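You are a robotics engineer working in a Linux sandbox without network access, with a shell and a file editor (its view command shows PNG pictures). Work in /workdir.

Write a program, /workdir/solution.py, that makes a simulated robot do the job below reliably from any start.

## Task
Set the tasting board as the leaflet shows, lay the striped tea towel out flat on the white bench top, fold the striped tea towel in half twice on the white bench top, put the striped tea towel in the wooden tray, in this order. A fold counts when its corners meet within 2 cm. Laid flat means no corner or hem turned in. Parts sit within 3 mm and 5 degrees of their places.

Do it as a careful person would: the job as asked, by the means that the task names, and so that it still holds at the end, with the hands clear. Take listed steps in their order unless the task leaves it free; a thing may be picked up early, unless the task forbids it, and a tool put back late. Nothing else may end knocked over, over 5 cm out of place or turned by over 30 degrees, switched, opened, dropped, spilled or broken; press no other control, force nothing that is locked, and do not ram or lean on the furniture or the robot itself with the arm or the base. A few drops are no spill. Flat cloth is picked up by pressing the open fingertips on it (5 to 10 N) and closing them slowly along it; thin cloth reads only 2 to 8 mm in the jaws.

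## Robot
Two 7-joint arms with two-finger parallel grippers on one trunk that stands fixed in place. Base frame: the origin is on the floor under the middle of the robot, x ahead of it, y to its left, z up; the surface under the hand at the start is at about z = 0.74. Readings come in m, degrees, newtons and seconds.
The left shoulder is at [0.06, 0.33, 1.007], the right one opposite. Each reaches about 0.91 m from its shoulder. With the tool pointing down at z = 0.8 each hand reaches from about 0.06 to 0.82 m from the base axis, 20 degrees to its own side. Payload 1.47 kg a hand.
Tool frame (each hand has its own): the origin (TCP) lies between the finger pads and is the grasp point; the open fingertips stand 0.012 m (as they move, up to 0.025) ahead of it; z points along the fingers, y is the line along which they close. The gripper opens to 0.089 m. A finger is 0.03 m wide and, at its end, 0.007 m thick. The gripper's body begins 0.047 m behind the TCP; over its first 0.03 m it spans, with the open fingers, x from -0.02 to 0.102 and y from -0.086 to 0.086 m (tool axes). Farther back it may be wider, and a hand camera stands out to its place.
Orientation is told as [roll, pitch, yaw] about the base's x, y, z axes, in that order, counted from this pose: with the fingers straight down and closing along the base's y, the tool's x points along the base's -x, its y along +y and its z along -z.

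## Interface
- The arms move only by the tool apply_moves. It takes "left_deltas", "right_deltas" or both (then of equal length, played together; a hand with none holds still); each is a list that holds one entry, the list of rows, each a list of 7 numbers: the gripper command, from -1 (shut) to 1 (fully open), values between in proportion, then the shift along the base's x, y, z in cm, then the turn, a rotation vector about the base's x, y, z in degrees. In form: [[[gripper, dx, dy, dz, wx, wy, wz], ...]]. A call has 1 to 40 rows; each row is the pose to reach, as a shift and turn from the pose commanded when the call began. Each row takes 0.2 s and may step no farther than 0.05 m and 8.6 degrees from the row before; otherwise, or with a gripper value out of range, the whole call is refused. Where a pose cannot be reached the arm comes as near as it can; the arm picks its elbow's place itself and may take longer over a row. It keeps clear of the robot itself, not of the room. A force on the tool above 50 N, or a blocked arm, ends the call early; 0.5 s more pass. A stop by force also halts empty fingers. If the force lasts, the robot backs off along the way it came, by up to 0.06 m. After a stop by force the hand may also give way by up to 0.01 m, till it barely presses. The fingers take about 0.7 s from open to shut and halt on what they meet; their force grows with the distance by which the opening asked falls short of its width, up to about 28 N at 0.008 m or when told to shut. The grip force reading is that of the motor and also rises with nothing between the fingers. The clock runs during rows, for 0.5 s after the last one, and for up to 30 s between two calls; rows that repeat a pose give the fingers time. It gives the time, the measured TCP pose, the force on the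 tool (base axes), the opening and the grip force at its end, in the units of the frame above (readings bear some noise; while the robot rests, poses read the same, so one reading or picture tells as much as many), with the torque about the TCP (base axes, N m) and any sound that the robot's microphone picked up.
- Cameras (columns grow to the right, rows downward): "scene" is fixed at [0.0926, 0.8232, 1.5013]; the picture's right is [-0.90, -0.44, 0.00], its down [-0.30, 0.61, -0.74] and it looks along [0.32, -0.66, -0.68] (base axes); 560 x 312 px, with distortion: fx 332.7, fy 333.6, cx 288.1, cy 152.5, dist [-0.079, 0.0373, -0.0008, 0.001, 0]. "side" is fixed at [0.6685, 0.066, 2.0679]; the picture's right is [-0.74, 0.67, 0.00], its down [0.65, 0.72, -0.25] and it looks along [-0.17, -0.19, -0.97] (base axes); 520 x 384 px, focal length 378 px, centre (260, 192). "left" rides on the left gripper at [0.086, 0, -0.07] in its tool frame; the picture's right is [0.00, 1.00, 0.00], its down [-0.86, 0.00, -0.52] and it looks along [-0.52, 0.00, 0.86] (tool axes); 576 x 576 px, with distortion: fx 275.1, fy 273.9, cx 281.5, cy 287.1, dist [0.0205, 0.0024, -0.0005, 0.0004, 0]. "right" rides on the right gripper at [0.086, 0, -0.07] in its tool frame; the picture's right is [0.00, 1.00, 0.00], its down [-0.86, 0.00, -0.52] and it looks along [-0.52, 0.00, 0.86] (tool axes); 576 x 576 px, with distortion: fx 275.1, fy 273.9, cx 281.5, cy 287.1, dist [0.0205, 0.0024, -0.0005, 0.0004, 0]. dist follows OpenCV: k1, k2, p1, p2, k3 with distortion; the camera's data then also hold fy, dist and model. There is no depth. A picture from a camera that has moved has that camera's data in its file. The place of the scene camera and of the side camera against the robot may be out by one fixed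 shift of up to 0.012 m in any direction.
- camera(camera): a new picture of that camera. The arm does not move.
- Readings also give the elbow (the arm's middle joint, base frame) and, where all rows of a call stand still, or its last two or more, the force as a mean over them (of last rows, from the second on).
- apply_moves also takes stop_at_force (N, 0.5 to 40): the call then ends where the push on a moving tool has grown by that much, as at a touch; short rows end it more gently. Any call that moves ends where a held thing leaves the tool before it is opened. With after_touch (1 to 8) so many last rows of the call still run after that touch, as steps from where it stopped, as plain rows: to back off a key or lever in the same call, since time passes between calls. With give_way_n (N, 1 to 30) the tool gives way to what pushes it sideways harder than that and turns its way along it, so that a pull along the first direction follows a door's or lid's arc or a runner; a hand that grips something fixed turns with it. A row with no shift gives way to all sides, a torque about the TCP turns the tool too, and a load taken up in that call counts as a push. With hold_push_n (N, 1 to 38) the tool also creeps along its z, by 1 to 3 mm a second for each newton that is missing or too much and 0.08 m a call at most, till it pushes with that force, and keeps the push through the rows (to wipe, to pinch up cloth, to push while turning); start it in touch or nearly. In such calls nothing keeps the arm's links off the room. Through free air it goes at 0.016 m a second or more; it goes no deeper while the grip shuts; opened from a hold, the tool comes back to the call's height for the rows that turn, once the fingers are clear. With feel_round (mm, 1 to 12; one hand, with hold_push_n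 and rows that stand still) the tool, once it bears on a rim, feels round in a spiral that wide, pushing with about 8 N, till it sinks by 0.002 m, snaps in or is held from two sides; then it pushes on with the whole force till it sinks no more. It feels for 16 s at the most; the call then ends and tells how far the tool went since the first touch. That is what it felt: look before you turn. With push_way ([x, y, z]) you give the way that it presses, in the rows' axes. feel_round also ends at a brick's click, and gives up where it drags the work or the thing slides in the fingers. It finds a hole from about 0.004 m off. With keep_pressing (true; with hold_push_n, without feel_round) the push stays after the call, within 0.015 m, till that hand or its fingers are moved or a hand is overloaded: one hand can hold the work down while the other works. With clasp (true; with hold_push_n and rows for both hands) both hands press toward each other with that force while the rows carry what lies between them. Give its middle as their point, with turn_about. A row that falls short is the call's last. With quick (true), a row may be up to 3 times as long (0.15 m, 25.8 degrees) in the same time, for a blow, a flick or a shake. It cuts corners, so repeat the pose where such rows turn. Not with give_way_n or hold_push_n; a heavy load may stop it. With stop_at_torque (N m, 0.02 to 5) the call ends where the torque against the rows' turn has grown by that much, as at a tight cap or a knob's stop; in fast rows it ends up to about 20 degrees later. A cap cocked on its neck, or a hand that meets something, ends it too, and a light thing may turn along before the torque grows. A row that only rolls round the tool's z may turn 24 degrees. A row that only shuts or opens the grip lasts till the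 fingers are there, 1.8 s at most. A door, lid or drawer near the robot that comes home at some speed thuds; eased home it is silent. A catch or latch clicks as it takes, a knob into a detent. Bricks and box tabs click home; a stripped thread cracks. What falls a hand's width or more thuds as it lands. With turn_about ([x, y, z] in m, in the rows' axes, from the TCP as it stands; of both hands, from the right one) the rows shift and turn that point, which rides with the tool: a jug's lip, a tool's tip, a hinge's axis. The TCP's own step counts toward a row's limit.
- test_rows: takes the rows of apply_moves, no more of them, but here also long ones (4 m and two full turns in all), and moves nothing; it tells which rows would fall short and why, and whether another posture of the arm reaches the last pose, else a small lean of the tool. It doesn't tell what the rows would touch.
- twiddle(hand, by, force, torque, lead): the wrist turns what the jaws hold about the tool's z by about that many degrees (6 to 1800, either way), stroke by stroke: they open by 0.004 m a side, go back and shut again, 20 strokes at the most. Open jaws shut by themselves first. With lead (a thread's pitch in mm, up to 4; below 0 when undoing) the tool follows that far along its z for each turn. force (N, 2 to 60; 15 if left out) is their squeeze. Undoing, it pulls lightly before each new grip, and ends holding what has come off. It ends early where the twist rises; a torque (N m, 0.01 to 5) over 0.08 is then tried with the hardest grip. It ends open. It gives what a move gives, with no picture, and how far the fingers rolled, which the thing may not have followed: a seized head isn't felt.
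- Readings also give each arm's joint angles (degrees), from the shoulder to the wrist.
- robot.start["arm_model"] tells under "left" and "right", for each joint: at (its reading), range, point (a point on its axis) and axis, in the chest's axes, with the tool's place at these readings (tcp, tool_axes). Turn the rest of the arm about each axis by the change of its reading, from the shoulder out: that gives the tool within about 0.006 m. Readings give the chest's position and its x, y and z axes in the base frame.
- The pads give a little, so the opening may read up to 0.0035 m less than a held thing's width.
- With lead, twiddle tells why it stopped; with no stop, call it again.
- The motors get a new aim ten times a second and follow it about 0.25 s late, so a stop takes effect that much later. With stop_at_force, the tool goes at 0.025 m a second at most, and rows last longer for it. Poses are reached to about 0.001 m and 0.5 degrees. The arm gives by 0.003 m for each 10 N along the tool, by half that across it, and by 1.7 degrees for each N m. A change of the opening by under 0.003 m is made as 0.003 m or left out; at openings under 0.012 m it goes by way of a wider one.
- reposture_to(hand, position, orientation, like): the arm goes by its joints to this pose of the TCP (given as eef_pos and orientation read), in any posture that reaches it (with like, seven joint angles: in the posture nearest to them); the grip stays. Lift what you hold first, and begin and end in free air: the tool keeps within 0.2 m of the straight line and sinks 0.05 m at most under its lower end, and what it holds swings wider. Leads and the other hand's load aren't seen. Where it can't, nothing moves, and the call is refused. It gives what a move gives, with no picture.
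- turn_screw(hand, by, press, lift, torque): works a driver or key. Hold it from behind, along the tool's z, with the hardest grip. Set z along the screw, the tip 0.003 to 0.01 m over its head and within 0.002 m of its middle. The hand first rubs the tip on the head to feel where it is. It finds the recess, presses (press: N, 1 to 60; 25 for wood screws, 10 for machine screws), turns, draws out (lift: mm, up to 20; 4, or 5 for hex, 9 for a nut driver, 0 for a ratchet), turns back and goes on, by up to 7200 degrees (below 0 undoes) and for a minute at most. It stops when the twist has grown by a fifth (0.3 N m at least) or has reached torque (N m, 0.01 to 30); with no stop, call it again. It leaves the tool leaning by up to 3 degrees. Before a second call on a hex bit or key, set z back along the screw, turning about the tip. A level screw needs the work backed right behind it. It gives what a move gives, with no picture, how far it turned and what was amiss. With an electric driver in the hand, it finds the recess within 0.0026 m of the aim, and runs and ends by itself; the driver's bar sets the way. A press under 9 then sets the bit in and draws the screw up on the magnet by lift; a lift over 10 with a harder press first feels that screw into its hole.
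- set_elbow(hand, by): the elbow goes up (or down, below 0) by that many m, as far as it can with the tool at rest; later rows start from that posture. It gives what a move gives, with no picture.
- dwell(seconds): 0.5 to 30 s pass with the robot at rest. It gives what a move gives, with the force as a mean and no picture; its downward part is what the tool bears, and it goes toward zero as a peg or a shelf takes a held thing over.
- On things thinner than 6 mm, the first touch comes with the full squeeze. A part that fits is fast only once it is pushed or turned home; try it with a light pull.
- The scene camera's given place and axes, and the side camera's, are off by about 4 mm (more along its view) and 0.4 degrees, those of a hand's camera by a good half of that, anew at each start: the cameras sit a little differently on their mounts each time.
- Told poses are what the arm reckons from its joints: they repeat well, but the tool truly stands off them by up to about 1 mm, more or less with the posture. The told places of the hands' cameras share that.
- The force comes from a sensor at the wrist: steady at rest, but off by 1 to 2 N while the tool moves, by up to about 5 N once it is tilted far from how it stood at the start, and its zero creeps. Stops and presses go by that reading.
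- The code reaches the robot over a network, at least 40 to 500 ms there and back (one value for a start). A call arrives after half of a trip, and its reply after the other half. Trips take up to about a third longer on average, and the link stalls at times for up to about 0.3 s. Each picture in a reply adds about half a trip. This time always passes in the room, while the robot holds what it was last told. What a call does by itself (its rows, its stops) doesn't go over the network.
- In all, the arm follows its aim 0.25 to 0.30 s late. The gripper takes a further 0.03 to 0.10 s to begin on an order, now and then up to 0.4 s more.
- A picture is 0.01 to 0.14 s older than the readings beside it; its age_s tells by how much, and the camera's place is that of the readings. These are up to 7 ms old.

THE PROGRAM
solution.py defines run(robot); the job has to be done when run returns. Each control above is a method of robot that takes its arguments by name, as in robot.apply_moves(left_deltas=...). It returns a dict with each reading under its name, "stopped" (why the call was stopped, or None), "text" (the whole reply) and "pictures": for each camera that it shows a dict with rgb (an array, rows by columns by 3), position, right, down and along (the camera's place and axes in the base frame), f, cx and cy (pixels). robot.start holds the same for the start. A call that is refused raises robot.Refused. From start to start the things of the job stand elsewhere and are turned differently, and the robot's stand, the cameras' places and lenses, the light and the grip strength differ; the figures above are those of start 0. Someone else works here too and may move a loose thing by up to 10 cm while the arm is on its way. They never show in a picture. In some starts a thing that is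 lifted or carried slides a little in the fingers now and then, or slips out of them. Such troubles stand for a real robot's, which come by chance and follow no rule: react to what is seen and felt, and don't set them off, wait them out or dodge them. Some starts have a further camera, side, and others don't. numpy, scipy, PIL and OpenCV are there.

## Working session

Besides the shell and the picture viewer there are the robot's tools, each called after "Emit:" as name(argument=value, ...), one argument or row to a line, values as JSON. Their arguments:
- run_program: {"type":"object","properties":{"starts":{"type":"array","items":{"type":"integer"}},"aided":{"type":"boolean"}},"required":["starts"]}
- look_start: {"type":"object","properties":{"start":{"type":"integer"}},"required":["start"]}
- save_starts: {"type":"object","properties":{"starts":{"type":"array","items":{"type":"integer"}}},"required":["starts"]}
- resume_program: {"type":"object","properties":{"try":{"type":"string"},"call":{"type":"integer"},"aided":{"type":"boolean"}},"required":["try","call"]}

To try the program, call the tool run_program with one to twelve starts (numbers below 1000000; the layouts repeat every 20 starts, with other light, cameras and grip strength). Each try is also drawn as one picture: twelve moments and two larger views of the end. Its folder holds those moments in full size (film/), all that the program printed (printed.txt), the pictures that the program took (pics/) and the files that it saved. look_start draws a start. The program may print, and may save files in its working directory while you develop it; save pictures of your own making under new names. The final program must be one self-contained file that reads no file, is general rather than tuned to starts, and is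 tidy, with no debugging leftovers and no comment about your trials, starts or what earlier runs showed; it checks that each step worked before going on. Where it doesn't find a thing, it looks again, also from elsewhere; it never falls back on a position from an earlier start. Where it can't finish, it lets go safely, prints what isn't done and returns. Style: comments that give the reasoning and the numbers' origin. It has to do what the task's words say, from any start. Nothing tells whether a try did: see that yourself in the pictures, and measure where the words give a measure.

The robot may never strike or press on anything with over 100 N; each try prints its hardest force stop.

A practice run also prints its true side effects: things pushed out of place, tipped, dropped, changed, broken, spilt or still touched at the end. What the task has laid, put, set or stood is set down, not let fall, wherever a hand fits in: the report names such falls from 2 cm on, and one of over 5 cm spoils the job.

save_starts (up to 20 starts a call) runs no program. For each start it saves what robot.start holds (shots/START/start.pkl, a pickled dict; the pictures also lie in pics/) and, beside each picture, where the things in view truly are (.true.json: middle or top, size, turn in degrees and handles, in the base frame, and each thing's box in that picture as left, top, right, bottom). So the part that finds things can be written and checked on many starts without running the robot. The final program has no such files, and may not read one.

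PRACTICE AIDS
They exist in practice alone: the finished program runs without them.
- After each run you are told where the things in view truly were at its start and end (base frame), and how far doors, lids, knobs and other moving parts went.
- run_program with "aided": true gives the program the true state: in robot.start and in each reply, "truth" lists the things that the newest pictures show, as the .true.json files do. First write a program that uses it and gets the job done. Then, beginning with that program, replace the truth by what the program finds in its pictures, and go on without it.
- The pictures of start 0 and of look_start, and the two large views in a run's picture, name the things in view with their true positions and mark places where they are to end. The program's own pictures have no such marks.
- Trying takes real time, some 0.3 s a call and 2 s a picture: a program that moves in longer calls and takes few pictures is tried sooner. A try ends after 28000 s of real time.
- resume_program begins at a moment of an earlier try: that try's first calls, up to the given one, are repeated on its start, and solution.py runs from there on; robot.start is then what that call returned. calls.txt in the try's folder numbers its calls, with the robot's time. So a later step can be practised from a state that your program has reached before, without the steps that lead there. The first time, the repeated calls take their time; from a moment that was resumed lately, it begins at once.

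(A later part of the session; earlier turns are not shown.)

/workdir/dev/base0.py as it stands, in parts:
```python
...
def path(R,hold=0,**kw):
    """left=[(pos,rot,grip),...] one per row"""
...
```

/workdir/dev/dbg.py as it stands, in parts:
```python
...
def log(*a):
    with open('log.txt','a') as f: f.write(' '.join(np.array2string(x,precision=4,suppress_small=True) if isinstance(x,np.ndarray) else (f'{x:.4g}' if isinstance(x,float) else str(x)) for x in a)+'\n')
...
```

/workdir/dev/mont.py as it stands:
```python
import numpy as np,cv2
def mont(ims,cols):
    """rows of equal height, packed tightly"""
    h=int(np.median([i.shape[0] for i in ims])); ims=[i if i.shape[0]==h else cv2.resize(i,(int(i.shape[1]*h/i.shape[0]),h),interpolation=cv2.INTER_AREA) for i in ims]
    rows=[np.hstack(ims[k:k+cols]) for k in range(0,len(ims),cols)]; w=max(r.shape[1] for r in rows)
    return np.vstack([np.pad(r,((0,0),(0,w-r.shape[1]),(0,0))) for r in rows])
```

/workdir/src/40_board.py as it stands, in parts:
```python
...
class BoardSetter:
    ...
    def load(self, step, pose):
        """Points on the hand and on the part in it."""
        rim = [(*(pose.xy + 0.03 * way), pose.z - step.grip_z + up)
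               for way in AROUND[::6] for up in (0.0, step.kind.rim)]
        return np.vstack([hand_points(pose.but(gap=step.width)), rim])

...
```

```bash
cd /workdir && for d in $(ls -d runs/0[5-8]*_start* | sort); do if grep -q "^RES f2" $d/log.txt 2>/dev/null; then echo "$(basename $d) $(grep -E '^PAR.update' $d/solution.py | tail -1 | cut -c12-90) | $(awk '/^RES f1/{p=1} /^RES f2/{exit} p' $d/log.txt | grep -E '^(RES f1|pinched)' | cut -c1-22| tr '\n' ' ') $(grep -E '^RES f2' $d/log.txt | head -1| cut -c7-)"; fi; done | cut -c1-210
```

```text
053_start8  | RES f1 pairs 6 8 all 2   pairs 218 9 all 218 fit [161. 196.] box [184. 202.]
054_start8  | RES f1 pairs 6 8 all 2   pairs 225 12 all 225 fit [159. 197.] box [190. 203.]
055_start8  | RES f1 pairs 6 8 all 2   pairs 22 7 all 22 fit [152. 195.] box [156. 199.]
056_start8  | RES f1 pairs 5 4 all 2   pairs 129 4 all 146 fit [156. 197.] box [162. 201.]
057_start8  | RES f1 pairs 6 7 all 2   pairs 30 7 all 30 fit [150. 195.] box [156. 199.]
058_start8  | RES f1 pairs 6 7 all 2   pairs 32 7 all 34 fit [153. 198.] box [158. 209.]
059_start8  | RES f1 pairs 8 6 all 2 pinched 0.0041   pairs 12 16 all 85 fit [140. 191.] box [175. 198.]
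060_start8  | RES f1 pairs 8 7 all 2   pairs 204 8 all 255 fit [195. 210.] box [201. 235.]
061_start8  | RES f1 pairs 6 7 all 2   pairs 10 39 all 63 fit [152. 202.] box [169. 221.]
062_start8  | RES f1 pairs 8 8 all 2   pairs 68 7 all 96 fit [159. 196.] box [163. 200.]
063_start8  | RES f1 pairs 7 8 all 2   pairs 12 8 all 85 fit [156. 196.] box [160. 200.]
064_start8  | RES f1 pairs 6 7 all 2 pinched 0.0032 pinched 0.0043 pinched 0.0087 pinched 0.0041 pinched 0.0041 pinched 0.0148 0.0061   pairs 8 11 all 29 fit [140. 206.] box [143. 215.]
065_start8  | RES f1 pairs 7 7 all 2 pinched 0.0043 pinched 0.0116   pairs 92 30 all 92 fit [148. 199.] box [160. 212.]
066_start8  | RES f1 pairs 8 6 all 2 pinched 0.0035 pinched 0.0067   pairs 17 31 all 35 fit [143. 198.] box [157. 206.]
067_start8  | RES f1 pairs 8 9 all 2 pinched 0.0049 0.0049   pairs 8 13 all 18 fit [142. 196.] box [147. 200.]
068_start8  | RES f1 pairs 8 7 all 2 pinched 0.0052 0.0041   pairs 13 8 all 19 fit [139. 195.] box [142. 202.]
069_start8  | RES f1 pairs 8 7 all 2 pinched 0.0049 0.0043   pairs 13 11 all 15 fit [140. 197.] box [143. 202.]
070_start8  | RES f1 pairs 8 8 all 2 pinched 0.0052 0.0041   pairs 11 11 all 16 fit [140. 197.] box [143. 201.]
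071_start8  | RES f1 pairs 6 7 all 2 pinched 0.0087 0.0049   pairs 19 9 all 20 fit [140. 199.] box [143. 207.]
073_start0  | RES f1 pairs 2 10 all  pinched 0.0056 0.0056   pairs 14 6 all 18 fit [139. 195.] box [155. 203.]
073_start13  | RES f1 pairs 4 4 all 2 pinched 0.0061 0.0082 pinched 0.0099 0.0099 pinched 0.0109 0.0041   pairs 122 109 all 132 fit [153. 225.] box [202. 232.]
073_start14  | RES f1 pairs 7 4 all 2 pinched 0.0028 0.0036   pairs 116 128 all 137 fit [140. 197.] box [194. 203.]
073_start15  | RES f1 pairs 3 5 all 2 pinched 0.008 0.0048 pinched 0.0048 0.0108 pinched 0.0064 0.0112   pairs 11 5 all 12 fit [137. 194.] box [140. 202.]
073_start16  | RES f1 pairs 3 4 all 2 pinched 0.0043 0.0048   pairs 9 28 all 40 fit [166. 197.] box [172. 205.]
073_start18  | RES f1 pairs 7 5 all 2 pinched 0.0072 0.0036 pinched 0.0065 0.0043   pairs 34 8 all 38 fit [139. 195.] box [142. 199.]
073_start4  | RES f1 pairs 4 4 all 2 pinched 0.0036 0.0101 pinched 0.0115 0.0095 pinched 0.0121 0.0095   pairs 125 169 all 177 fit [231. 189.] box [238. 243.]
076_start13  | RES f1 pairs 4 4 all 2 pinched 0.0044 0.0024   pairs 11 9 all 12 fit [141. 196.] box [143. 202.]
077_start13  |   pairs 144 167 all 217 fit [171. 228.] box [183. 236.]
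078_start13  |   pairs 11 9 all 12 fit [141. 195.] box [143. 202.]
079_start13  |   pairs 11 9 all 12 fit [141. 196.] box [143. 202.]
080_start13  |   pairs 11 9 all 12 fit [141. 196.] box [143. 202.]
081_start13  |   pairs 11 9 all 12 fit [141. 196.] box [143. 202.]
082_start13  |   pairs 11 9 all 12 fit [141. 196.] box [143. 202.]
083_start13  |   pairs 11 9 all 12 fit [141. 196.] box [143. 202.]
084_start13  |   pairs 10 9 all 12 fit [140. 192.] box [143. 199.]
085_start13  |   pairs 10 9 all 12 fit [140. 192.] box [142. 201.]
086_start0  | RES f1 pairs 3 9 all 2 pinched 0.0024 0.0035   pairs 99 74 all 99 fit [146. 208.] box [187. 217.]
086_start1  | RES f1 pairs 6 7 all 2 pinched 0.0045 0.0045   pairs 9 20 all 23 fit [145. 198.] box [150. 206.]
086_start12  | RES f1 pairs 7 7 all 2 pinched 0.0076 0.0036   pairs 13 9 all 13 fit [146. 196.] box [152. 200.]
086_start13  | RES f1 pairs 10 2 all  pinched 0.0075 0.0037   pairs 11 9 all 14 fit [150. 195.] box [153. 199.]
086_start14  | RES f1 pairs 6 8 all 3 pinched 0.0039 0.0048   pairs 6 11 all 23 fit [166. 196.] box [167. 213.]
086_start15  | RES f1 pairs 8 1 all 2 pinched 0.0048 0.0076   pairs 4 5 all 16 fit [141. 198.] box [144. 209.]
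086_start16  | RES f1 pairs 3 5 all 2 pinched 0.0052 0.0052   pairs 14 9 all 23 fit [142. 194.] box [146. 205.]
086_start17  | RES f1 pairs 27 4 all  pinched 0.0033 0.0043   pairs 18 26 all 43 fit [150. 198.] box [159. 206.]
086_start18  | RES f1 pairs 11 45 all pinched 0.0056 0.0059   pairs 37 17 all 39 fit [140. 194.] box [142. 201.]
086_start19  | RES f1 pairs 3 8 all 2 pinched 0.0049 0.0032   pairs 8 10 all 12 fit [141. 199.] box [145. 202.]
086_start2  | RES f1 pairs 5 5 all 3 pinched 0.0024 0.0039   pairs 109 98 all 109 fit [171. 214.] box [201. 227.]
086_start4  | RES f1 pairs 6 9 all 2 pinched 0.0032 0.0043   pairs 86 64 all 86 fit [161. 205.] box [182. 215.]
```

```bash
cd /workdir && cat dev/r16.py dev/e.sh dev/rb.sh; cat src/10_motion.py
```

```text
def gather2(H,poses,push,mid,relief,rel,lag=0):
    A=H.arms
    def rows(h,gaps): return [A.pose[h].but(gap=g,xy=A.pose[h].xy+(0.0002*(k%2)*(k>3 or gaps[0]<0.04),0)) for k,g in enumerate(gaps)]
    def closing(h,end):
        g0=poses[h].gap; n=int(round((max(p.gap for p in poses.values())-end)/PAR['rate']))
        c=[g0]*4+list(np.linspace(g0,end,n+1)[1:])+[end]*2
        return [g0]*lag+c if h=='left' else c+[end]*lag
    A.play({h:rows(h,closing(h,mid if relief else 0.0)) for h in poses},hold_push_n=push)
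    log('LOOK stage1',*[A.gap(h) for h in poses],*[A.reply[h+'_ft_torque'] for h in poses]); rel('s1')
    if relief:
        big(A,'1')
        A.play({h:rows(h,[mid]*4+list(np.linspace(mid,0.0,5)[1:])+[0.0]*2) for h in poses},hold_push_n=relief)
    A.grip({h:0.0 for h in poses})
    log('pinched',*[A.gap(h) for h in poses]); rel('shut'); big(A,'2')
def fold2(self,view):
    plan = Plan(view.plan.pic, BENCH_Z + 0.006, view.centre, 0.25)
    shape = TowelView(plan).rectangle()
    out = shape.axes[0] * np.sign(shape.axes[0, 1])
    across, half = left_of(out), shape.size[0] / 2
    rel=frame(self,shape.xy+half*out,-across,out); rel('before')
    spine, hem = (stripe_edge(plan, shape.xy + along * out, across) for along in (PAR['ends'][0] - half, half - PAR['ends'][1]))
    line = Line((spine + hem) / 2, heading(hem - spine), dist(spine, hem), {"left": 180.0, "right": 0.0})
    poses = {h: p.but(z=p.z + 0.002 - 0.024+fingertip(g),gap=g) for (h, p),g in zip(self.plan_line(line, 0.052).items(),PAR['gaps'])}
    self.hands.approach({h: p.but(z=p.z + 0.035) for h, p in poses.items()})
    poses = {h: p.but(xy=stripe_edge(Plan(self.arms.picture(h), plan.z, p.xy, 0.03), p.xy, across)) for h, p in poses.items()}
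    log('own',*[round(-1e3*(p.xy-shape.xy)@across,1) for p in poses.values()])
    self.arms.move({h: p.but(z=p.z + 0.002) for h, p in poses.items()}, step=0.012, rest=2)
    gather2(self.hands,poses,PAR['push'],PAR['mid'],PAR['relief'],rel,PAR['lag'])
    self.hands.follow([line.holding(0.82), line.holding(0.935)], step=0.025, rest=1)
    rel('up'); wide(self.arms,'3')
    way, origin = direction(150.0), self.spreader.origin
    end = origin + (max(0.127, 0.44 - origin[0]), 0.226)
    self.lay_crease(self.free_track(line.but(middle=end, heading=60.0), way, SECOND_TRACK, TWICE_FOLDED, -ROLL * way), way, 0.03)
    return way
def run(robot):
    S=Spy(robot); A=Arms(S); B=Bench(A); load_bench(B,BENCH_DATA); save_bench(B); A.mount['right']=np.array(MOUNT)
    open('bench_note.txt','w').write('x'); log('mount',A.mount['right'])
    PAR.update(push=8,lag=0,gaps=(0.052,0.052),ends=(0.019,0.021),mid=0.022,relief=0,rate=0.007,carry=0); PAR.update(EXP)
    try:
        W=TowelSpreader(B); log('TOWEL call',S.n,EXP)
        F=TowelFolder(W); H=W.hands
        v=W.look()
        if v.area>0.045:
            report(W,v,'f1'); way=fold2(F,v); v=W.look()
        else: way=direction(150)
        report(W,v,'f2')
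        if not PAR['carry']: return
        F.carry(v.rectangle(),way)
        v=W.see('right',B.tray.xy,1.05); dlook(W,v); report(W,v,'tray')
    except Exception as e:
        import traceback; log(traceback.format_exc())
#!/bin/bash
# e.sh 'params' [file]
cd /workdir; echo "EXP=dict($1)" > dev/_p.py; ./mk.sh dev/draw.py dev/_bench.py dev/_p.py ${2:-dev/r16.py}
#!/bin/bash
# rb.sh RUN -> dev/_bench.py with bench and mount
cd /workdir; dev/bb.sh $1
python3 - $1 >> dev/_bench.py <<'P'
import sys,re
l=[l for l in open('/workdir/runs/'+sys.argv[1]+'/log.txt') if l.startswith('mount')][-1]
print('MOUNT=',[float(x) for x in re.findall(r'-?\d+\.\d*',l)])
P
from collections import namedtuple

import numpy as np
import cv2
from scipy.optimize import least_squares
from scipy.spatial.transform import Rotation

HANDS = ("left", "right")
SHOULDER = {"left": np.array([0.06, 0.33]), "right": np.array([0.06, -0.33])}
TOOL_DOWN = np.diag([-1.0, 1.0, -1.0])   # tool axes (columns) at orientation 0, 0, 0
FULL_GAP = 0.089
NEAREST, FARTHEST = 0.14, 0.618          # stretch() with the elbow well inside its limits
AROUND = np.array([(np.cos(a), np.sin(a)) for a in np.radians(range(0, 360, 5))])


class Failed(Exception):
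    """A step that could not be done, even after its retries."""


def unit(v):
    v = np.asarray(v, float)
    return v / max(np.linalg.norm(v), 1e-9)


def heading(v):
    return np.degrees(np.arctan2(v[1], v[0]))


def direction(degrees):
    return np.array([np.cos(np.radians(degrees)), np.sin(np.radians(degrees))])


def left_of(v):
    return np.array([-v[1], v[0]])


def wrap(degrees):
    return (degrees + 180.0) % 360.0 - 180.0


def dist(a, b):
    return float(np.linalg.norm(np.asarray(a, float) - b))


class Pose:
    """A hand's place, yaw, lean and opening.

    The yaw is not wrapped, so that it also says which way round the wrist turns. The lean is
    a level vector: the way in which the fingertips swing out of the vertical, in degrees.
    """

    def __init__(self, xy, z, yaw, lean=(0.0, 0.0), gap=FULL_GAP):
        self.xy = np.array(xy[:2], float)
        self.z, self.yaw, self.gap = float(z), float(yaw), float(gap)
        self.lean = np.array(lean, float)

    def but(self, **changes):
        fields = dict(xy=self.xy, z=self.z, yaw=self.yaw, lean=self.lean, gap=self.gap)
        return Pose(**{**fields, **changes})

    def toward(self, other, t):
        return Pose(*(a + t * (b - a) for a, b in zip(self._fields(), other._fields())))

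    def _fields(self):
        return self.xy, self.z, self.yaw, self.lean, self.gap

    @property
    def pos(self):
        return np.array([*self.xy, self.z])

    @property
    def rot(self):
        tilt = Rotation.from_rotvec([self.lean[1], -self.lean[0], 0.0], degrees=True)
        return tilt * Rotation.from_euler("z", self.yaw, degrees=True)

    @property
    def axes(self):
        return self.rot.as_matrix() @ TOOL_DOWN


def mid_yaw(hand, xy):
    """The yaw at which the last joint is mid-range: the camera side faces away from the shoulder."""
    return 180.0 + heading(np.asarray(xy[:2]) - SHOULDER[hand])


def wind(hand, xy, yaw):
    """The same yaw, wound so that the last joint has it within its range."""
    return mid_yaw(hand, xy) + wrap(yaw - mid_yaw(hand, xy))


def hand_balls(hand, pose):
    """Balls (x, y, z, radius) that cover a hand, its wrist and the near part of its forearm."""
    jaw = pose.gap / 2
    # In tool axes, from the gripper's data and from side views of one hand by the other.
    balls = [(0.093, 0, -0.085, 0.022), (0.06, 0, -0.11, 0.014),      # camera and stalk
             (-0.04, 0, -0.105, 0.026),                               # box on the back
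             (0, 0, -0.18, 0.045), (0, 0, -0.25, 0.055)]              # wrist
    for side in (1, -1):
        balls += [(0, side * (jaw + 0.005), 0.003, 0.018), (0, side * (jaw + 0.012), -0.035, 0.02),
                  (0, side * (jaw + 0.027), -0.07, 0.018),            # finger and knuckle
                  (0, side * 0.028, -0.076, 0.03), (0, side * 0.018, -0.13, 0.04)]   # body
    balls = np.array(balls)
    balls[:, :3] = pose.pos + balls[:, :3] @ pose.axes.T
    # The forearm comes from the shoulder's side and passes the wrist on its right.
    back = np.append(unit(SHOULDER[hand] - balls[4, :2]), 0.0)
    right, up = np.append(left_of(back), 0.0), np.array([0.0, 0.0, 1.0])
    arm = [balls[4, :3] + b * back + r * right + u * up
           for b, r, u in ((0.076, 0, 0), (0.076, 0.05, 0), (0.16, 0.04, 0.04), (0.24, 0, 0.07))]
    return np.vstack([balls, np.column_stack([arm, np.full(len(arm), 0.052)])])


def room_between(left, right):
    """The narrowest gap between the two hands at these poses."""
    a, b = hand_balls("left", left), hand_balls("right", right)
    return (np.linalg.norm(a[:, None, :3] - b[:, :3], axis=2) - a[:, None, 3] - b[:, 3]).min()


def stretch(hand, pose):
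    """How far the wrist's bend is from the shoulder; 0.645 m at most for a straight arm."""
    wrist = pose.pos - 0.247 * pose.axes[:, 2]
    return np.linalg.norm(wrist - np.append(SHOULDER[hand], 1.007)) - 0.076


def hand_points(pose):
    """Points on those parts of a hand that come nearest to things on the bench."""
    jaw, tip = pose.gap / 2, fingertip(pose.gap)
    finger = ((0.0, tip), (0.007, tip), (0.012, 0.0), (0.02, -0.02), (0.03, -0.035), (0.042, -0.047))
    points = [(x, side * (jaw + out), z) for out, z in finger
              for x in (-0.015, 0.0, 0.015) for side in (1, -1)]
    points += [(x, y, -0.06) for x in (-0.03, 0.03, 0.06, 0.085, 0.11) for y in (-0.025, 0.0, 0.025)]
    points += [(x, y, z) for x, y in 0.065 * AROUND[::6] for z in (-0.085, -0.2)]
    return pose.pos + np.array(points) @ pose.axes.T


def fingertip(gap):
    """How far the fingertips stand ahead of the TCP: 12 mm when open, 25 mm when near shut."""
    return np.interp(gap, (0.03, 0.05, 0.07, FULL_GAP), (0.025, 0.024, 0.02, 0.012))


def in_reach(hand, pose, way=None):
    """The pose, leaned as little as will bring its wrist within the arm's range."""
    outward = unit(pose.xy - SHOULDER[hand])
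    way = outward if way is None else np.asarray(way, float)
    if stretch(hand, pose) < NEAREST:
        way = -outward
    for degrees in range(0, 71, 2):
        leaned = pose.but(lean=pose.lean + degrees * way)
        if NEAREST <= stretch(hand, leaned) <= FARTHEST:
            break
    return leaned


class Arms:
    """Absolute moves on top of the robot's relative rows."""

    def __init__(self, robot):
        self.robot = robot
        self.reply = robot.start
        self.mount = {h: np.zeros(6) for h in HANDS}
        self.pose = {h: self.measured(h) for h in HANDS}

    def measured(self, hand):
        pos = self.reply[hand + "_eef_pos"]
        rot = Rotation.from_euler("xyz", self.reply[hand + "_orientation"], degrees=True)
        fingers = rot.apply([0.0, 0.0, -1.0])
        lean = unit(fingers[:2]) * np.degrees(np.arccos(np.clip(-fingers[2], -1, 1)))
        yaw = (Pose(pos, 0, 0, lean).rot.inv() * rot).as_euler("xyz", degrees=True)[2]
        # The last joint's reading tells the winding; the two arms count it in mirrored senses.
        joint = self.reply[hand + "_joint angles"][6] * (1 if hand == "left" else -1)
        near = mid_yaw(hand, pos) + joint
        return Pose(pos, pos[2], near + wrap(yaw - near), lean, self.gap(hand))

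    def gap(self, hand):
        return self.reply[hand + "_finger_gap"]

    def force(self, hand):
        return np.array(self.reply.get(hand + "_mean force") or self.reply[hand + "_force"])

    def _rows(self, paths):
        args = {}
        for hand, path in paths.items():
            start, rows, last = self.pose[hand], [], np.zeros(3)
            for pose in path:
                turn = (pose.rot * start.rot.inv()).as_rotvec(degrees=True)
                other = turn - 360.0 * unit(turn)   # the same turn, told the long way round
                last = turn if dist(turn, last) <= dist(other, last) else other
                grip = np.clip(2 * pose.gap / FULL_GAP - 1, -1, 1)
                rows.append([float(v) for v in (grip, *(100 * (pose.pos - start.pos)), *last)])
            args[hand + "_deltas"] = [rows]
        return args

    def play(self, paths, **options):
        """Plays one pose a row for each hand. True if every hand got to its last pose."""
        count = len(next(iter(paths.values())))
        for first in range(0, count, 40):
            part = {h: p[first:first + 40] for h, p in paths.items()}
            self.reply = self.robot.apply_moves(**self._rows(part), **options)
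            arrived = self.reply["stopped"] is None
            for hand, path in part.items():
                want, got = path[-1], self.measured(hand)
                # The hand trails its aim by up to 3 mm as a call ends; more means that the
                # robot has dropped the aim, and its rows then count from where the hand is.
                off = (dist(want.pos, got.pos) > 0.005
                       or (want.rot * got.rot.inv()).magnitude() > np.radians(3))
                if off or self.reply["stopped"] or "hold_push_n" in options:
                    want = got.but(gap=want.gap)
                self.pose[hand] = want
                arrived = arrived and not off
            if not arrived:
                return False
        return True

    def trace(self, ways, step=0.04, turn=8.0, rest=0):
        """Rows through each hand's waypoints, the hands in step, easing in and out."""
        ways = {h: [self.pose[h]] + (w if isinstance(w, list) else [w]) for h, w in ways.items()}
        legs = len(next(iter(ways.values()))) - 1
        cost = [max(max(dist(w[i].pos, w[i + 1].pos) / step,
                        (abs(w[i].yaw - w[i + 1].yaw) + dist(w[i].lean, w[i + 1].lean)) / turn,
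                        1e-3) for w in ways.values()) for i in range(legs)]
        marks = np.concatenate([[0.0], np.cumsum(cost)])
        count = int(np.ceil(marks[-1])) + (1 if marks[-1] > 0.5 else 0)
        speed = np.ones(count)
        speed[[0, -1]] = 0.5
        stations = np.interp(np.cumsum(speed) / speed.sum() * marks[-1], marks, range(legs + 1))
        paths = {}
        for hand, w in ways.items():
            legs_at = np.minimum(stations.astype(int), legs - 1)
            path = [w[i].toward(w[i + 1], s - i).but(gap=w[i + 1].gap)
                    for i, s in zip(legs_at, stations)]
            paths[hand] = path + [path[-1]] * rest
        return paths

    def move(self, ways, step=0.045, turn=8.0, rest=0, **options):
        """Follows the waypoints, unless that would bring the two hands together."""
        paths = self.trace(ways, step, turn, rest)
        count = len(next(iter(paths.values())))
        poses = {h: paths.get(h, [self.pose[h]] * count) for h in HANDS}
        room = min(map(room_between, poses["left"], poses["right"]))
        if room < min(-0.005, room_between(self.pose["left"], self.pose["right"]) - 0.002):
            raise Failed("the hands would meet")
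        return self.play(paths, **options)

    def settle(self, poses):
        """Brings hands in free air to within 0.3 mm of these poses' heights.

        After a press, the robot's aim lies a few millimetres beyond the pose that it told.
        """
        for _ in range(3):
            self.move(poses, rest=2)
            self.pose.update({h: self.pose[h].but(z=self.measured(h).z) for h in poses})
            if all(abs(self.pose[h].z - p.z) < 0.0003 for h, p in poses.items()):
                break

    def grip(self, gaps):
        """Moves the fingers alone; such a row lasts till they are there."""
        self.play({h: [self.pose[h].but(gap=gap)] * 2 for h, gap in gaps.items()})

    def elbow_is_out(self, hand):
        """With the elbow swung far out, the first joint meets its stop on inward reaches."""
        return abs(self.reply[hand + "_joint angles"][2]) > 40

    def repose(self, hand, joints):
        """Keeps the hand's pose, in the posture nearest to these joint angles."""
        try:
            self.reply = self.robot.reposture_to(hand=hand, position=self.reply[hand + "_eef_pos"],
                                                 orientation=self.reply[hand + "_orientation"], like=joints)
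        except self.robot.Refused:
            return   # nothing has moved, and the present posture mostly serves too
        self.pose[hand] = self.measured(hand)

    def picture(self, hand):
        pic = self.robot.camera(camera=hand)["pictures"][hand]
        pic = {**pic, **{k: np.array(pic[k], float) for k in ("position", "right", "down", "along")}}
        return {**remounted(pic, self.mount[hand]), "gap": self.gap(hand)}
```

```bash
cd /workdir && python3 - <<'E'
import cv2,glob,sys,re
sys.path.insert(0,'dev')
from mont import mont
ims=[]
for s in (0,2,4,12,13,14,15,16,17,18,19,1):
    for n in ('z31l','z32l'):
        im=cv2.imread(f'runs/086_start{s}/{n}.jpg')[30:230,140:350]
        im=cv2.resize(im,None,fx=1.3,fy=1.3,interpolation=cv2.INTER_CUBIC)
        im=(255*(im/255.)**0.65).astype('uint8')
        cv2.putText(im,f'{s} {n}',(3,14),0,0.5,(0,0,255),1); ims.append(im)
cv2.imwrite('v/a.jpg',mont(ims,6),[1,90])
E
```

```text
(no output)
```

View /workdir/v/a.jpg

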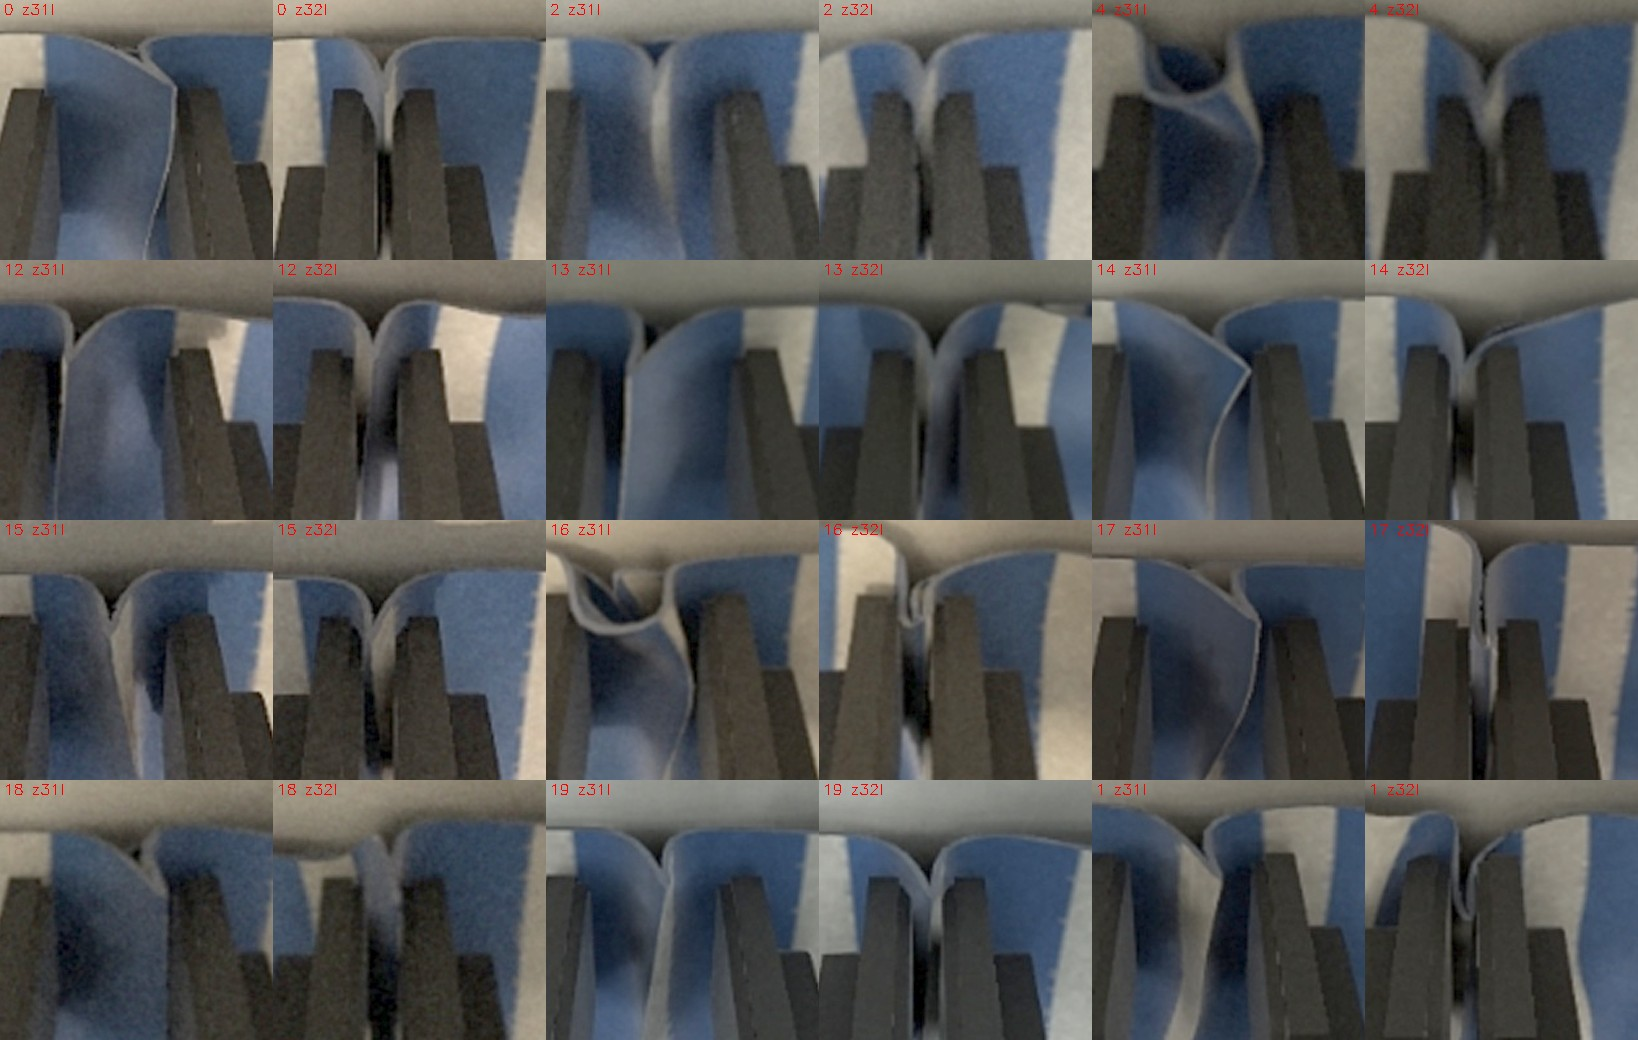

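```bash
cd /workdir && python3 - <<'E'
import re,numpy as np,pickle,glob
for s in (0,2,4,12,13,14,15,16,17,18,19,1):
    L=open(f'runs/086_start{s}/log.txt').read().split('\n')
    i=[k for k,l in enumerate(L) if l.startswith('s1 ')][0]
    n=int(re.findall(r'#(\d+)',L[i-1])[0])
    f=lambda n:pickle.load(open(glob.glob(f'runs/086_start{s}/c{n:03d}_*.pkl')[0],'rb'))['r']
    a,b=f(n-2),f(n+1)
    o=[]
    for h in ('left','right'):
        F=np.array(b[h+'_force'])-a[h+'_force']; T=np.array(b[h+'_ft_torque'])-a[h+'_ft_torque']
        T=T+np.cross([0,0,0.025],F)
        v=np.array([0.5,0.866,0]); u=np.array([0.866,-0.5,0])
        o.append(f"F u{F@u:5.1f} v{F@v:5.1f} z{F[2]:5.1f} cop u{-1e3*(T@v)/F[2]:5.1f} v{1e3*(T@u)/F[2]:5.1f} ori {a[h+'_orientation'][:2]}->{b[h+'_orientation'][:2]}")
    print(s,*o,sep=' | ')
E
grep -n "^s1" -B4 -A6 runs/086_start2/log.txt | cut -c1-330
```

```text
240-  #186 camera right
241-own -1.1 -2.3
242-  #187 433.5s/848 apply  l n7 [0.5204, -0.0524, 0.7704] [-0.3, 0.0, -120.8] F[0.31, -0.01, -0.49] g0.0519/0.1 J[17, 42, 27, 94, -24, 49, 113] r n7 [0.4397, -0.1845, 0.7705] [0.6, -0.1, 59.4] F[-0.02, -0.09, 0.27] g0.0519/0.0 J[-2, 11, 22, 141, -8, 28, 147] 
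243-  #188 437.4s/860 apply {'hold_push_n': 15} l n10 [0.523, -0.055, 0.7684] [0.5, 0.0, -120.8] F[-1.2, 0.9, 15.4] g0.0225/3.2 J[17, 43, 27, 94, -24, 47, 114] r n10 [0.4435, -0.1827, 0.7673] [-0.1, -0.7, 59.3] F[1.0, 1.1, 13.0] g0.0213/1.5 J[-1, 12, 21, 141, -9, 26, 148] 
244:s1 [0.13, 0.12, 0.01] [0.0, 0.03, 0.0]
245-LOOK s1 (-133,2,1) (134,2,1) (136,4,3) (-128,1,3)
246-  #189 camera left
247-  #190 441.6s/879 apply {'hold_push_n': 2} l n10 [0.5203, -0.0524, 0.771] [0.1, -0.1, -120.9] F[0.0, -0.8, 2.4] g0.0024/27.9 J[17, 42, 27, 95, -24, 48, 113] r n10 [0.4398, -0.1838, 0.7673] [0.4, -0.2, 59.3] F[0.4, 0.9, 2.9] g0.0039/28.1 J[-1, 11, 21, 142, -8, 27, 147] 
248-  #191 442.7s/882 apply  l n2 [0.5203, -0.0524, 0.771] [0.1, -0.1, -120.9] F[-0.02, -0.71, 2.37] g0.0024/28.0 J[17, 42, 27, 95, -24, 48, 113] r n2 [0.4398, -0.1838, 0.7673] [0.4, -0.2, 59.3] F[0.39, 0.99, 3.0] g0.0039/27.8 J[-1, 11, 21, 142, -8, 27, 147] 
249-pinched 0.0024 0.0039
250-LOOK shut (-134,-8,1) (133,-1,1) (131,2,1) (-126,-8,3)Traceback (most recent call last):
  File "<stdin>", line 10, in <module>
KeyError: 'left_force'
```

```bash
cd /workdir && grep -n "^LOOK 7" -B4 -A14 runs/086_start2/log.txt | cut -c1-200; sed -n '176,182p' runs/086_start2/calls.txt | cut -c1-150; for s in 12 13 14 15 16 17 18 19 4 0 1 2; do grep "^s1" -B2 runs/086_start$s/log.txt | sed -E 's/J\[[^]]*\]//g; s/.*apply//' | cut -c1-200; done
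```

```text
228-  #178 415.5s/827 apply  l n16 [0.3295, 0.5507, 1.0196] [0.1, -0.3, -159.9] F[0.6, 0.0, -0.4] g0.0888/0.0 J[26, -43, -48, 130, -31, 83, 10] 
229-  #179 417.4s/829 repos {'hand': 'left', 'position': [0.3295, 0.5507, 1.0196], 'orientation': [0.1, -0.3, -159.9], 'like': [-40, -15, 0, 125, 0, 72, 0]} l n0 [0.3298, 0.5509, 1.0194] [0.2, -0.2, -
230-  #180 420.1s/832 apply  r n10 [0.5079, -0.1215, 1.14] [0.2, 0.0, -179.8] F[-0.37, -0.07, 0.48] g0.0888/0.1 J[7, 5, 19, 82, -2, 92, 26] 
231-  #181 camera right
232:LOOK 7 call 181 open 0.51 top 0.752 d[297 295 4 5 300 292] z[1 1 3 3] area 0.05675 
233-RES f1 pairs 5 5 all 300 fit [195. 291.] box [199. 297.]
234-   corners [ 0.53  -0.033  0.742] (-131,74,-1) (127,-74,-1) (131,-72,1) (-127,71,1)
235-LOOK before (-153,-2,1) (145,0,1) (147,4,3) (-148,-3,3)
236-  #182 424.9s/837 apply  r n17 [0.4095, -0.2362, 0.9] [0.6, -0.1, 59.4] F[-0.1, -0.1, 0.8] g0.0519/0.0 J[-5, -16, 19, 144, 7, 51, 129] 
237-  #183 428.8s/841 apply  l n15 [0.5501, -0.0003, 0.8995] [-0.4, 0.0, -120.8] F[0.5, -0.3, -0.4] g0.0519/0.0 J[9, 30, 31, 91, -17, 63, 103] 
238-  #184 430.9s/843 apply  l n7 [0.5197, -0.0515, 0.8156] [-0.3, 0.0, -120.8] F[0.4, -0.1, -0.3] g0.0519/0.0 J[15, 38, 30, 94, -22, 53, 112] r n7 [0.4395, -0.1839, 0.8156] [0.6, -0.1, 59.5] F[-0.1, 
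239-  #185 camera left
240-  #186 camera right
241-own -1.1 -2.3
242-  #187 433.5s/848 apply  l n7 [0.5204, -0.0524, 0.7704] [-0.3, 0.0, -120.8] F[0.31, -0.01, -0.49] g0.0519/0.1 J[17, 42, 27, 94, -24, 49, 113] r n7 [0.4397, -0.1845, 0.7705] [0.6, -0.1, 59.4] F[-0.
243-  #188 437.4s/860 apply {'hold_push_n': 15} l n10 [0.523, -0.055, 0.7684] [0.5, 0.0, -120.8] F[-1.2, 0.9, 15.4] g0.0225/3.2 J[17, 43, 27, 94, -24, 47, 114] r n10 [0.4435, -0.1827, 0.7673] [-0.1, -
244-s1 [0.13, 0.12, 0.01] [0.0, 0.03, 0.0]
245-LOOK s1 (-133,2,1) (134,2,1) (136,4,3) (-128,1,3)
246-  #189 camera left
176 410.0 s apply_moves
177 411.5 s apply_moves
178 415.5 s apply_moves
179 417.4 s reposture_to
180 420.1 s apply_moves
181 420.3 s camera
182 424.9 s apply_moves
  l n7 [0.5243, -0.1483, 0.7707] [0.1, 0.0, -119.7] F[0.17, 0.1, 0.55] g0.0517/0.1  r n7 [0.4454, -0.2808, 0.7705] [0.4, 0.0, 59.9] F[0.18, -0.31, 0.21] g0.0517/0.1  
 {'hold_push_n': 15} l n10 [0.5268, -0.1513, 0.7678] [0.8, -0.2, -119.8] F[-0.8, -0.2, 14.8] g0.022/0.9  r n10 [0.4488, -0.28, 0.7666] [0.0, -0.4, 59.9] F[0.4, 0.0, 13.2] g0.0224/0.2  
s1 [0.11, -0.01, 0.01] [0.01, -0.02, 0.0]
  l n7 [0.5905, -0.0052, 0.7699] [0.4, 0.0, -120.5] F[-0.23, -0.07, 0.56] g0.0517/0.0  r n7 [0.5131, -0.1391, 0.7712] [-0.2, -0.3, 59.2] F[0.15, -0.01, -0.01] g0.0517/0.1  
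 {'hold_push_n': 15} l n10 [0.5937, -0.0074, 0.7675] [1.0, 0.2, -120.5] F[-1.0, 0.2, 13.9] g0.0221/1.7  r n10 [0.5181, -0.1368, 0.7674] [-0.3, -0.8, 59.4] F[-0.5, 0.5, 14.2] g0.0218/2.7  
s1 [0.15, 0.05, -0.01] [0.08, 0.01, -0.02]
  l n7 [0.544, -0.0993, 0.7708] [0.0, -0.1, -119.2] F[0.16, -0.19, 0.15] g0.0521/0.1  r n7 [0.4648, -0.2342, 0.7707] [0.1, 0.2, 60.6] F[0.34, 0.08, 0.59] g0.0521/0.1  
 {'hold_push_n': 15} l n10 [0.5474, -0.1029, 0.7681] [0.7, -0.2, -119.4] F[1.2, -0.3, 14.4] g0.0207/1.9  r n10 [0.4687, -0.2319, 0.767] [0.0, -0.3, 60.4] F[-1.1, 0.8, 15.1] g0.0196/3.2  
s1 [0.17, 0.03, -0.06] [-0.01, 0.13, 0.01]
  l n7 [0.5407, -0.0511, 0.7703] [0.0, -0.1, -120.2] F[0.27, -0.25, 0.17] g0.052/0.0  r n7 [0.461, -0.1854, 0.7712] [0.5, 0.2, 59.5] F[0.13, 0.35, 0.01] g0.052/0.0  
 {'hold_push_n': 15} l n10 [0.5455, -0.0548, 0.7673] [0.6, 0.1, -120.2] F[-0.1, -0.3, 15.1] g0.02/1.6  r n10 [0.4657, -0.183, 0.7677] [0.0, -0.4, 59.6] F[-0.3, 0.1, 16.1] g0.0208/0.8  
s1 [0.12, 0.09, 0.0] [-0.07, 0.01, 0.0]
  l n7 [0.5931, -0.095, 0.7698] [0.3, 0.0, -119.0] F[0.62, -0.05, -0.38] g0.0517/0.1  r n7 [0.5185, -0.2278, 0.7698] [-0.1, -0.1, 61.1] F[-0.18, 0.06, 0.08] g0.0519/0.0  
 {'hold_push_n': 15} l n10 [0.5947, -0.0978, 0.7682] [0.8, 0.2, -118.7] F[-1.1, 0.6, 15.1] g0.0196/3.3  r n10 [0.5217, -0.2255, 0.7673] [-0.5, -0.7, 61.4] F[-1.7, 1.2, 15.9] g0.0196/4.0  
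s1 [0.12, 0.17, 0.0] [0.08, 0.15, -0.01]
  l n7 [0.5332, -0.0486, 0.7708] [0.2, -0.1, -118.8] F[0.3, -0.06, -0.07] g0.0515/0.0  r n7 [0.4598, -0.1821, 0.7708] [0.0, 0.2, 61.3] F[-0.48, 0.37, -0.51] g0.0515/0.1  
 {'hold_push_n': 15} l n10 [0.5368, -0.0517, 0.7679] [0.8, 0.2, -119.0] F[-1.0, 0.3, 14.7] g0.0191/2.0  r n10 [0.4637, -0.1805, 0.7667] [-0.4, -0.4, 60.9] F[-0.5, -0.2, 15.5] g0.0211/1.1  
s1 [0.16, 0.09, 0.0] [-0.07, -0.1, 0.0]
  l n7 [0.5189, -0.0498, 0.7703] [0.0, -0.1, -121.0] F[0.06, 0.75, 0.42] g0.052/0.1  r n7 [0.44, -0.1837, 0.7701] [0.4, -0.1, 59.1] F[0.86, 0.19, 0.05] g0.0517/0.1  
 {'hold_push_n': 15} l n10 [0.523, -0.0537, 0.7674] [0.9, -0.1, -121.0] F[0.1, 0.5, 15.6] g0.0216/1.5  r n10 [0.4442, -0.1822, 0.7671] [-0.1, -0.9, 59.0] F[0.7, 1.1, 13.9] g0.0216/2.4  
s1 [-0.05, 0.05, -0.01] [-0.05, 0.21, -0.01]
  l n7 [0.5428, -0.1515, 0.7707] [0.0, -0.1, -120.0] F[-0.51, 0.15, 0.55] g0.0517/0.0  r n7 [0.4643, -0.2865, 0.7713] [0.2, 0.0, 60.3] F[0.43, 0.08, 0.11] g0.0517/0.1  
 {'hold_push_n': 15} l n10 [0.5451, -0.1539, 0.7675] [0.5, 0.0, -120.0] F[-2.4, 1.3, 14.9] g0.0212/3.0  r n10 [0.4681, -0.2855, 0.767] [-0.2, -0.7, 60.1] F[-0.4, 0.9, 14.7] g0.0223/2.3  
s1 [0.12, -0.04, 0.01] [0.03, 0.18, 0.0]
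  l n7 [0.5029, -0.2097, 0.7703] [0.1, 0.1, -119.2] F[0.18, -0.4, -0.6] g0.052/0.0  r n7 [0.425, -0.3415, 0.7708] [0.0, 0.0, 60.6] F[-0.53, 0.08, -0.1] g0.0517/0.1  
 {'hold_push_n': 15} l n10 [0.5052, -0.2126, 0.7679] [0.7, -0.1, -119.5] F[-1.7, 1.0, 15.6] g0.02/3.2  r n10 [0.4294, -0.3403, 0.7666] [-0.2, -0.2, 60.6] F[-2.1, 0.3, 15.1] g0.02/2.1  
s1 [0.23, 0.09, 0.01] [0.13, -0.06, 0.0]
  l n7 [0.5179, -0.1492, 0.7703] [0.2, -0.2, -119.1] F[0.42, -0.31, -0.15] g0.0514/0.0  r n7 [0.4411, -0.2829, 0.7706] [0.1, 0.1, 60.9] F[0.63, 0.25, -0.39] g0.0522/0.0  
 {'hold_push_n': 15} l n10 [0.5217, -0.1521, 0.7677] [1.1, -0.3, -118.9] F[0.8, -0.5, 14.8] g0.0213/1.9  r n10 [0.4461, -0.2818, 0.7671] [-0.4, -0.4, 60.9] F[0.1, 0.9, 16.1] g0.0196/1.7  
s1 [0.18, 0.02, -0.01] [0.09, 0.2, 0.0]
  l n7 [0.5214, -0.151, 0.7713] [0.6, -0.2, -120.1] F[0.17, -0.08, -0.02] g0.0515/0.1  r n7 [0.4456, -0.2852, 0.7704] [0.4, 0.0, 60.3] F[-0.24, -0.07, 0.14] g0.0521/0.0  
 {'hold_push_n': 15} l n10 [0.5239, -0.1542, 0.7677] [0.9, -0.5, -120.0] F[-0.8, 0.4, 14.4] g0.0207/2.7  r n10 [0.4496, -0.2843, 0.7673] [-0.2, -0.5, 60.1] F[0.0, -0.7, 15.3] g0.0204/4.4  
s1 [0.14, 0.18, -0.01] [0.02, -0.03, 0.04]
  l n7 [0.5204, -0.0524, 0.7704] [-0.3, 0.0, -120.8] F[0.31, -0.01, -0.49] g0.0519/0.1  r n7 [0.4397, -0.1845, 0.7705] [0.6, -0.1, 59.4] F[-0.02, -0.09, 0.27] g0.0519/0.0  
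 {'hold_push_n': 15} l n10 [0.523, -0.055, 0.7684] [0.5, 0.0, -120.8] F[-1.2, 0.9, 15.4] g0.0225/3.2  r n10 [0.4435, -0.1827, 0.7673] [-0.1, -0.7, 59.3] F[1.0, 1.1, 13.0] g0.0213/1.5  
s1 [0.13, 0.12, 0.01] [0.0, 0.03, 0.0]
```

```bash
cd /workdir && for r in 074 075 076 077; do echo "== $r"; grep -h "^EXP=" runs/${r}_*/solution.py; grep -vE "^  #" runs/${r}_*/log.txt | head -14 | cut -c1-150; done; grep -n "def gather" -A32 dev/src_073/60_cloth.py | head -80
```

```text
== 074
== 075
== 076
EXP=dict(push=15,relief=2,mid=0.022)
mount [ 0.002  -0.0019  0.0002 -0.002  -0.0058 -0.0025]
TOWEL call 0 {'push': 15, 'relief': 2, 'mid': 0.022}
LOOK 1 call 2 open 0.52 top 0.752 d[295 296 4 4 298 293] z[2 1 1 1] area 0.05715 
RES f1 pairs 4 4 all 298 fit [196. 293.] box [200. 296.]
   corners [0.598 0.014 0.741] (-128,77,1) (126,-73,0) (128,-76,0) (-128,73,0)
LOOK before (-152,2,2) (143,2,1) (147,0,1) (-149,-2,1)
own -4.1 -2.5
LOOK stage1 0.0218 0.0221 [0.2, 0.06, 0.01] [0.11, 0.11, 0.0]
LOOK s1 (-132,6,2) (133,2,3) (136,3,1) (-129,3,1)
pinched 0.0044 0.0024
LOOK shut (-135,0,2) (127,5,3) (129,4,1) (-133,-2,1)
LOOK up (-6,-1,38) (5,-6,38) (-5,1,35) (-5,-4,34)
track 0.01 8
LOOK hanging (-4,-2,12) (9,2,21) (-2,1,11) (-3,-1,10)
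== 077
EXP=dict()
mount [ 0.002  -0.0019  0.0002 -0.002  -0.0058 -0.0025]
TOWEL call 0 {}
LOOK 1 call 6 open 0.26 top 0.8 d[84 126 167 144 217 152] z[1 1 1 1] area 0.02781 
RES f2 pairs 144 167 all 217 fit [171. 228.] box [183. 236.]
   corners [0.583 0.025 0.741] (-82,-56,0) (0,-75,0) (103,57,0) (-22,75,0)
LOOK before (64,-76,1) (75,8,1) (-67,97,1) (-72,-29,1)
119:    def gather(self, poses, push=7, lag=0):
120-        """Presses the open fingertips on the cloth and shuts them slowly along it."""
121-        for _ in range(3):
122-            # The fingers are only told a row at a time if the rows differ in place, too.
123-            closing = [1, 1, 1, 1, 0.85, 0.7, 0.55, 0.4, 0.25, 0, 0, 0]
124-            shares = {"left": [1] * lag + closing, "right": closing + [0] * lag}
125-            self.arms.play({h: [self.arms.pose[h].but(gap=poses[h].gap * share,
126-                                                      xy=self.arms.pose[h].xy + (0.0002 * (k % 2) * (k > 3), 0))
127-                                for k, share in enumerate(shares[h])] for h in poses}, hold_push_n=push)
128-            log('pinched',*[self.arms.gap(h) for h in poses])
129-            poses = {h: p.but(gap=p.gap + 0.008) for h, p in poses.items() if h not in self.holders}
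130-            if not poses:
131-                return
132-            self.arms.move({h: p.but(z=p.z + 0.012, gap=0.0) for h, p in poses.items()})
133-            self.arms.grip({h: p.gap for h, p in poses.items()})
134-        raise Failed("the cloth could not be pinched")
135-
136-    def unpinch(self, gaps):
137-        """Opens the fingers along the cloth, which draws their pleats flat again."""
138-        self.arms.play({h: [self.arms.pose[h].but(gap=gap * share, xy=self.arms.pose[h].xy + (0.0002 * (k % 2), 0))
139-                            for k, share in enumerate((0.25, 0.4, 0.55, 0.7, 0.85, 1, 1.1, 1.1))]
140-                        for h, gap in gaps.items()}, hold_push_n=6)
141-
142-    def press(self, hand, pin, gaps, push):
143-        """Sets the pin down. Gives the rows that keep it there while the jaws go through these gaps."""
144-        first = pin.pose(gaps[0])
145-        self.approach({hand: first.but(z=first.z - 0.004)})
146-        self.arms.play({hand: [self.arms.pose[hand]] * 10}, hold_push_n=push)
147-        path = [moved(self.arms.pose[hand], first, pin.pose(gap)) for gap in gaps]
148-        # The arm follows a row later than the fingers do.
149-        return [pose.but(gap=gap) for pose, gap in zip(path + path[-1:], [gaps[0], *gaps])]
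150-
151-    def scoop(self, hand, pin, gap):grep: runs/074_*/log.txt: No such file or directory
grep: runs/075_*/log.txt: No such file or directory
```

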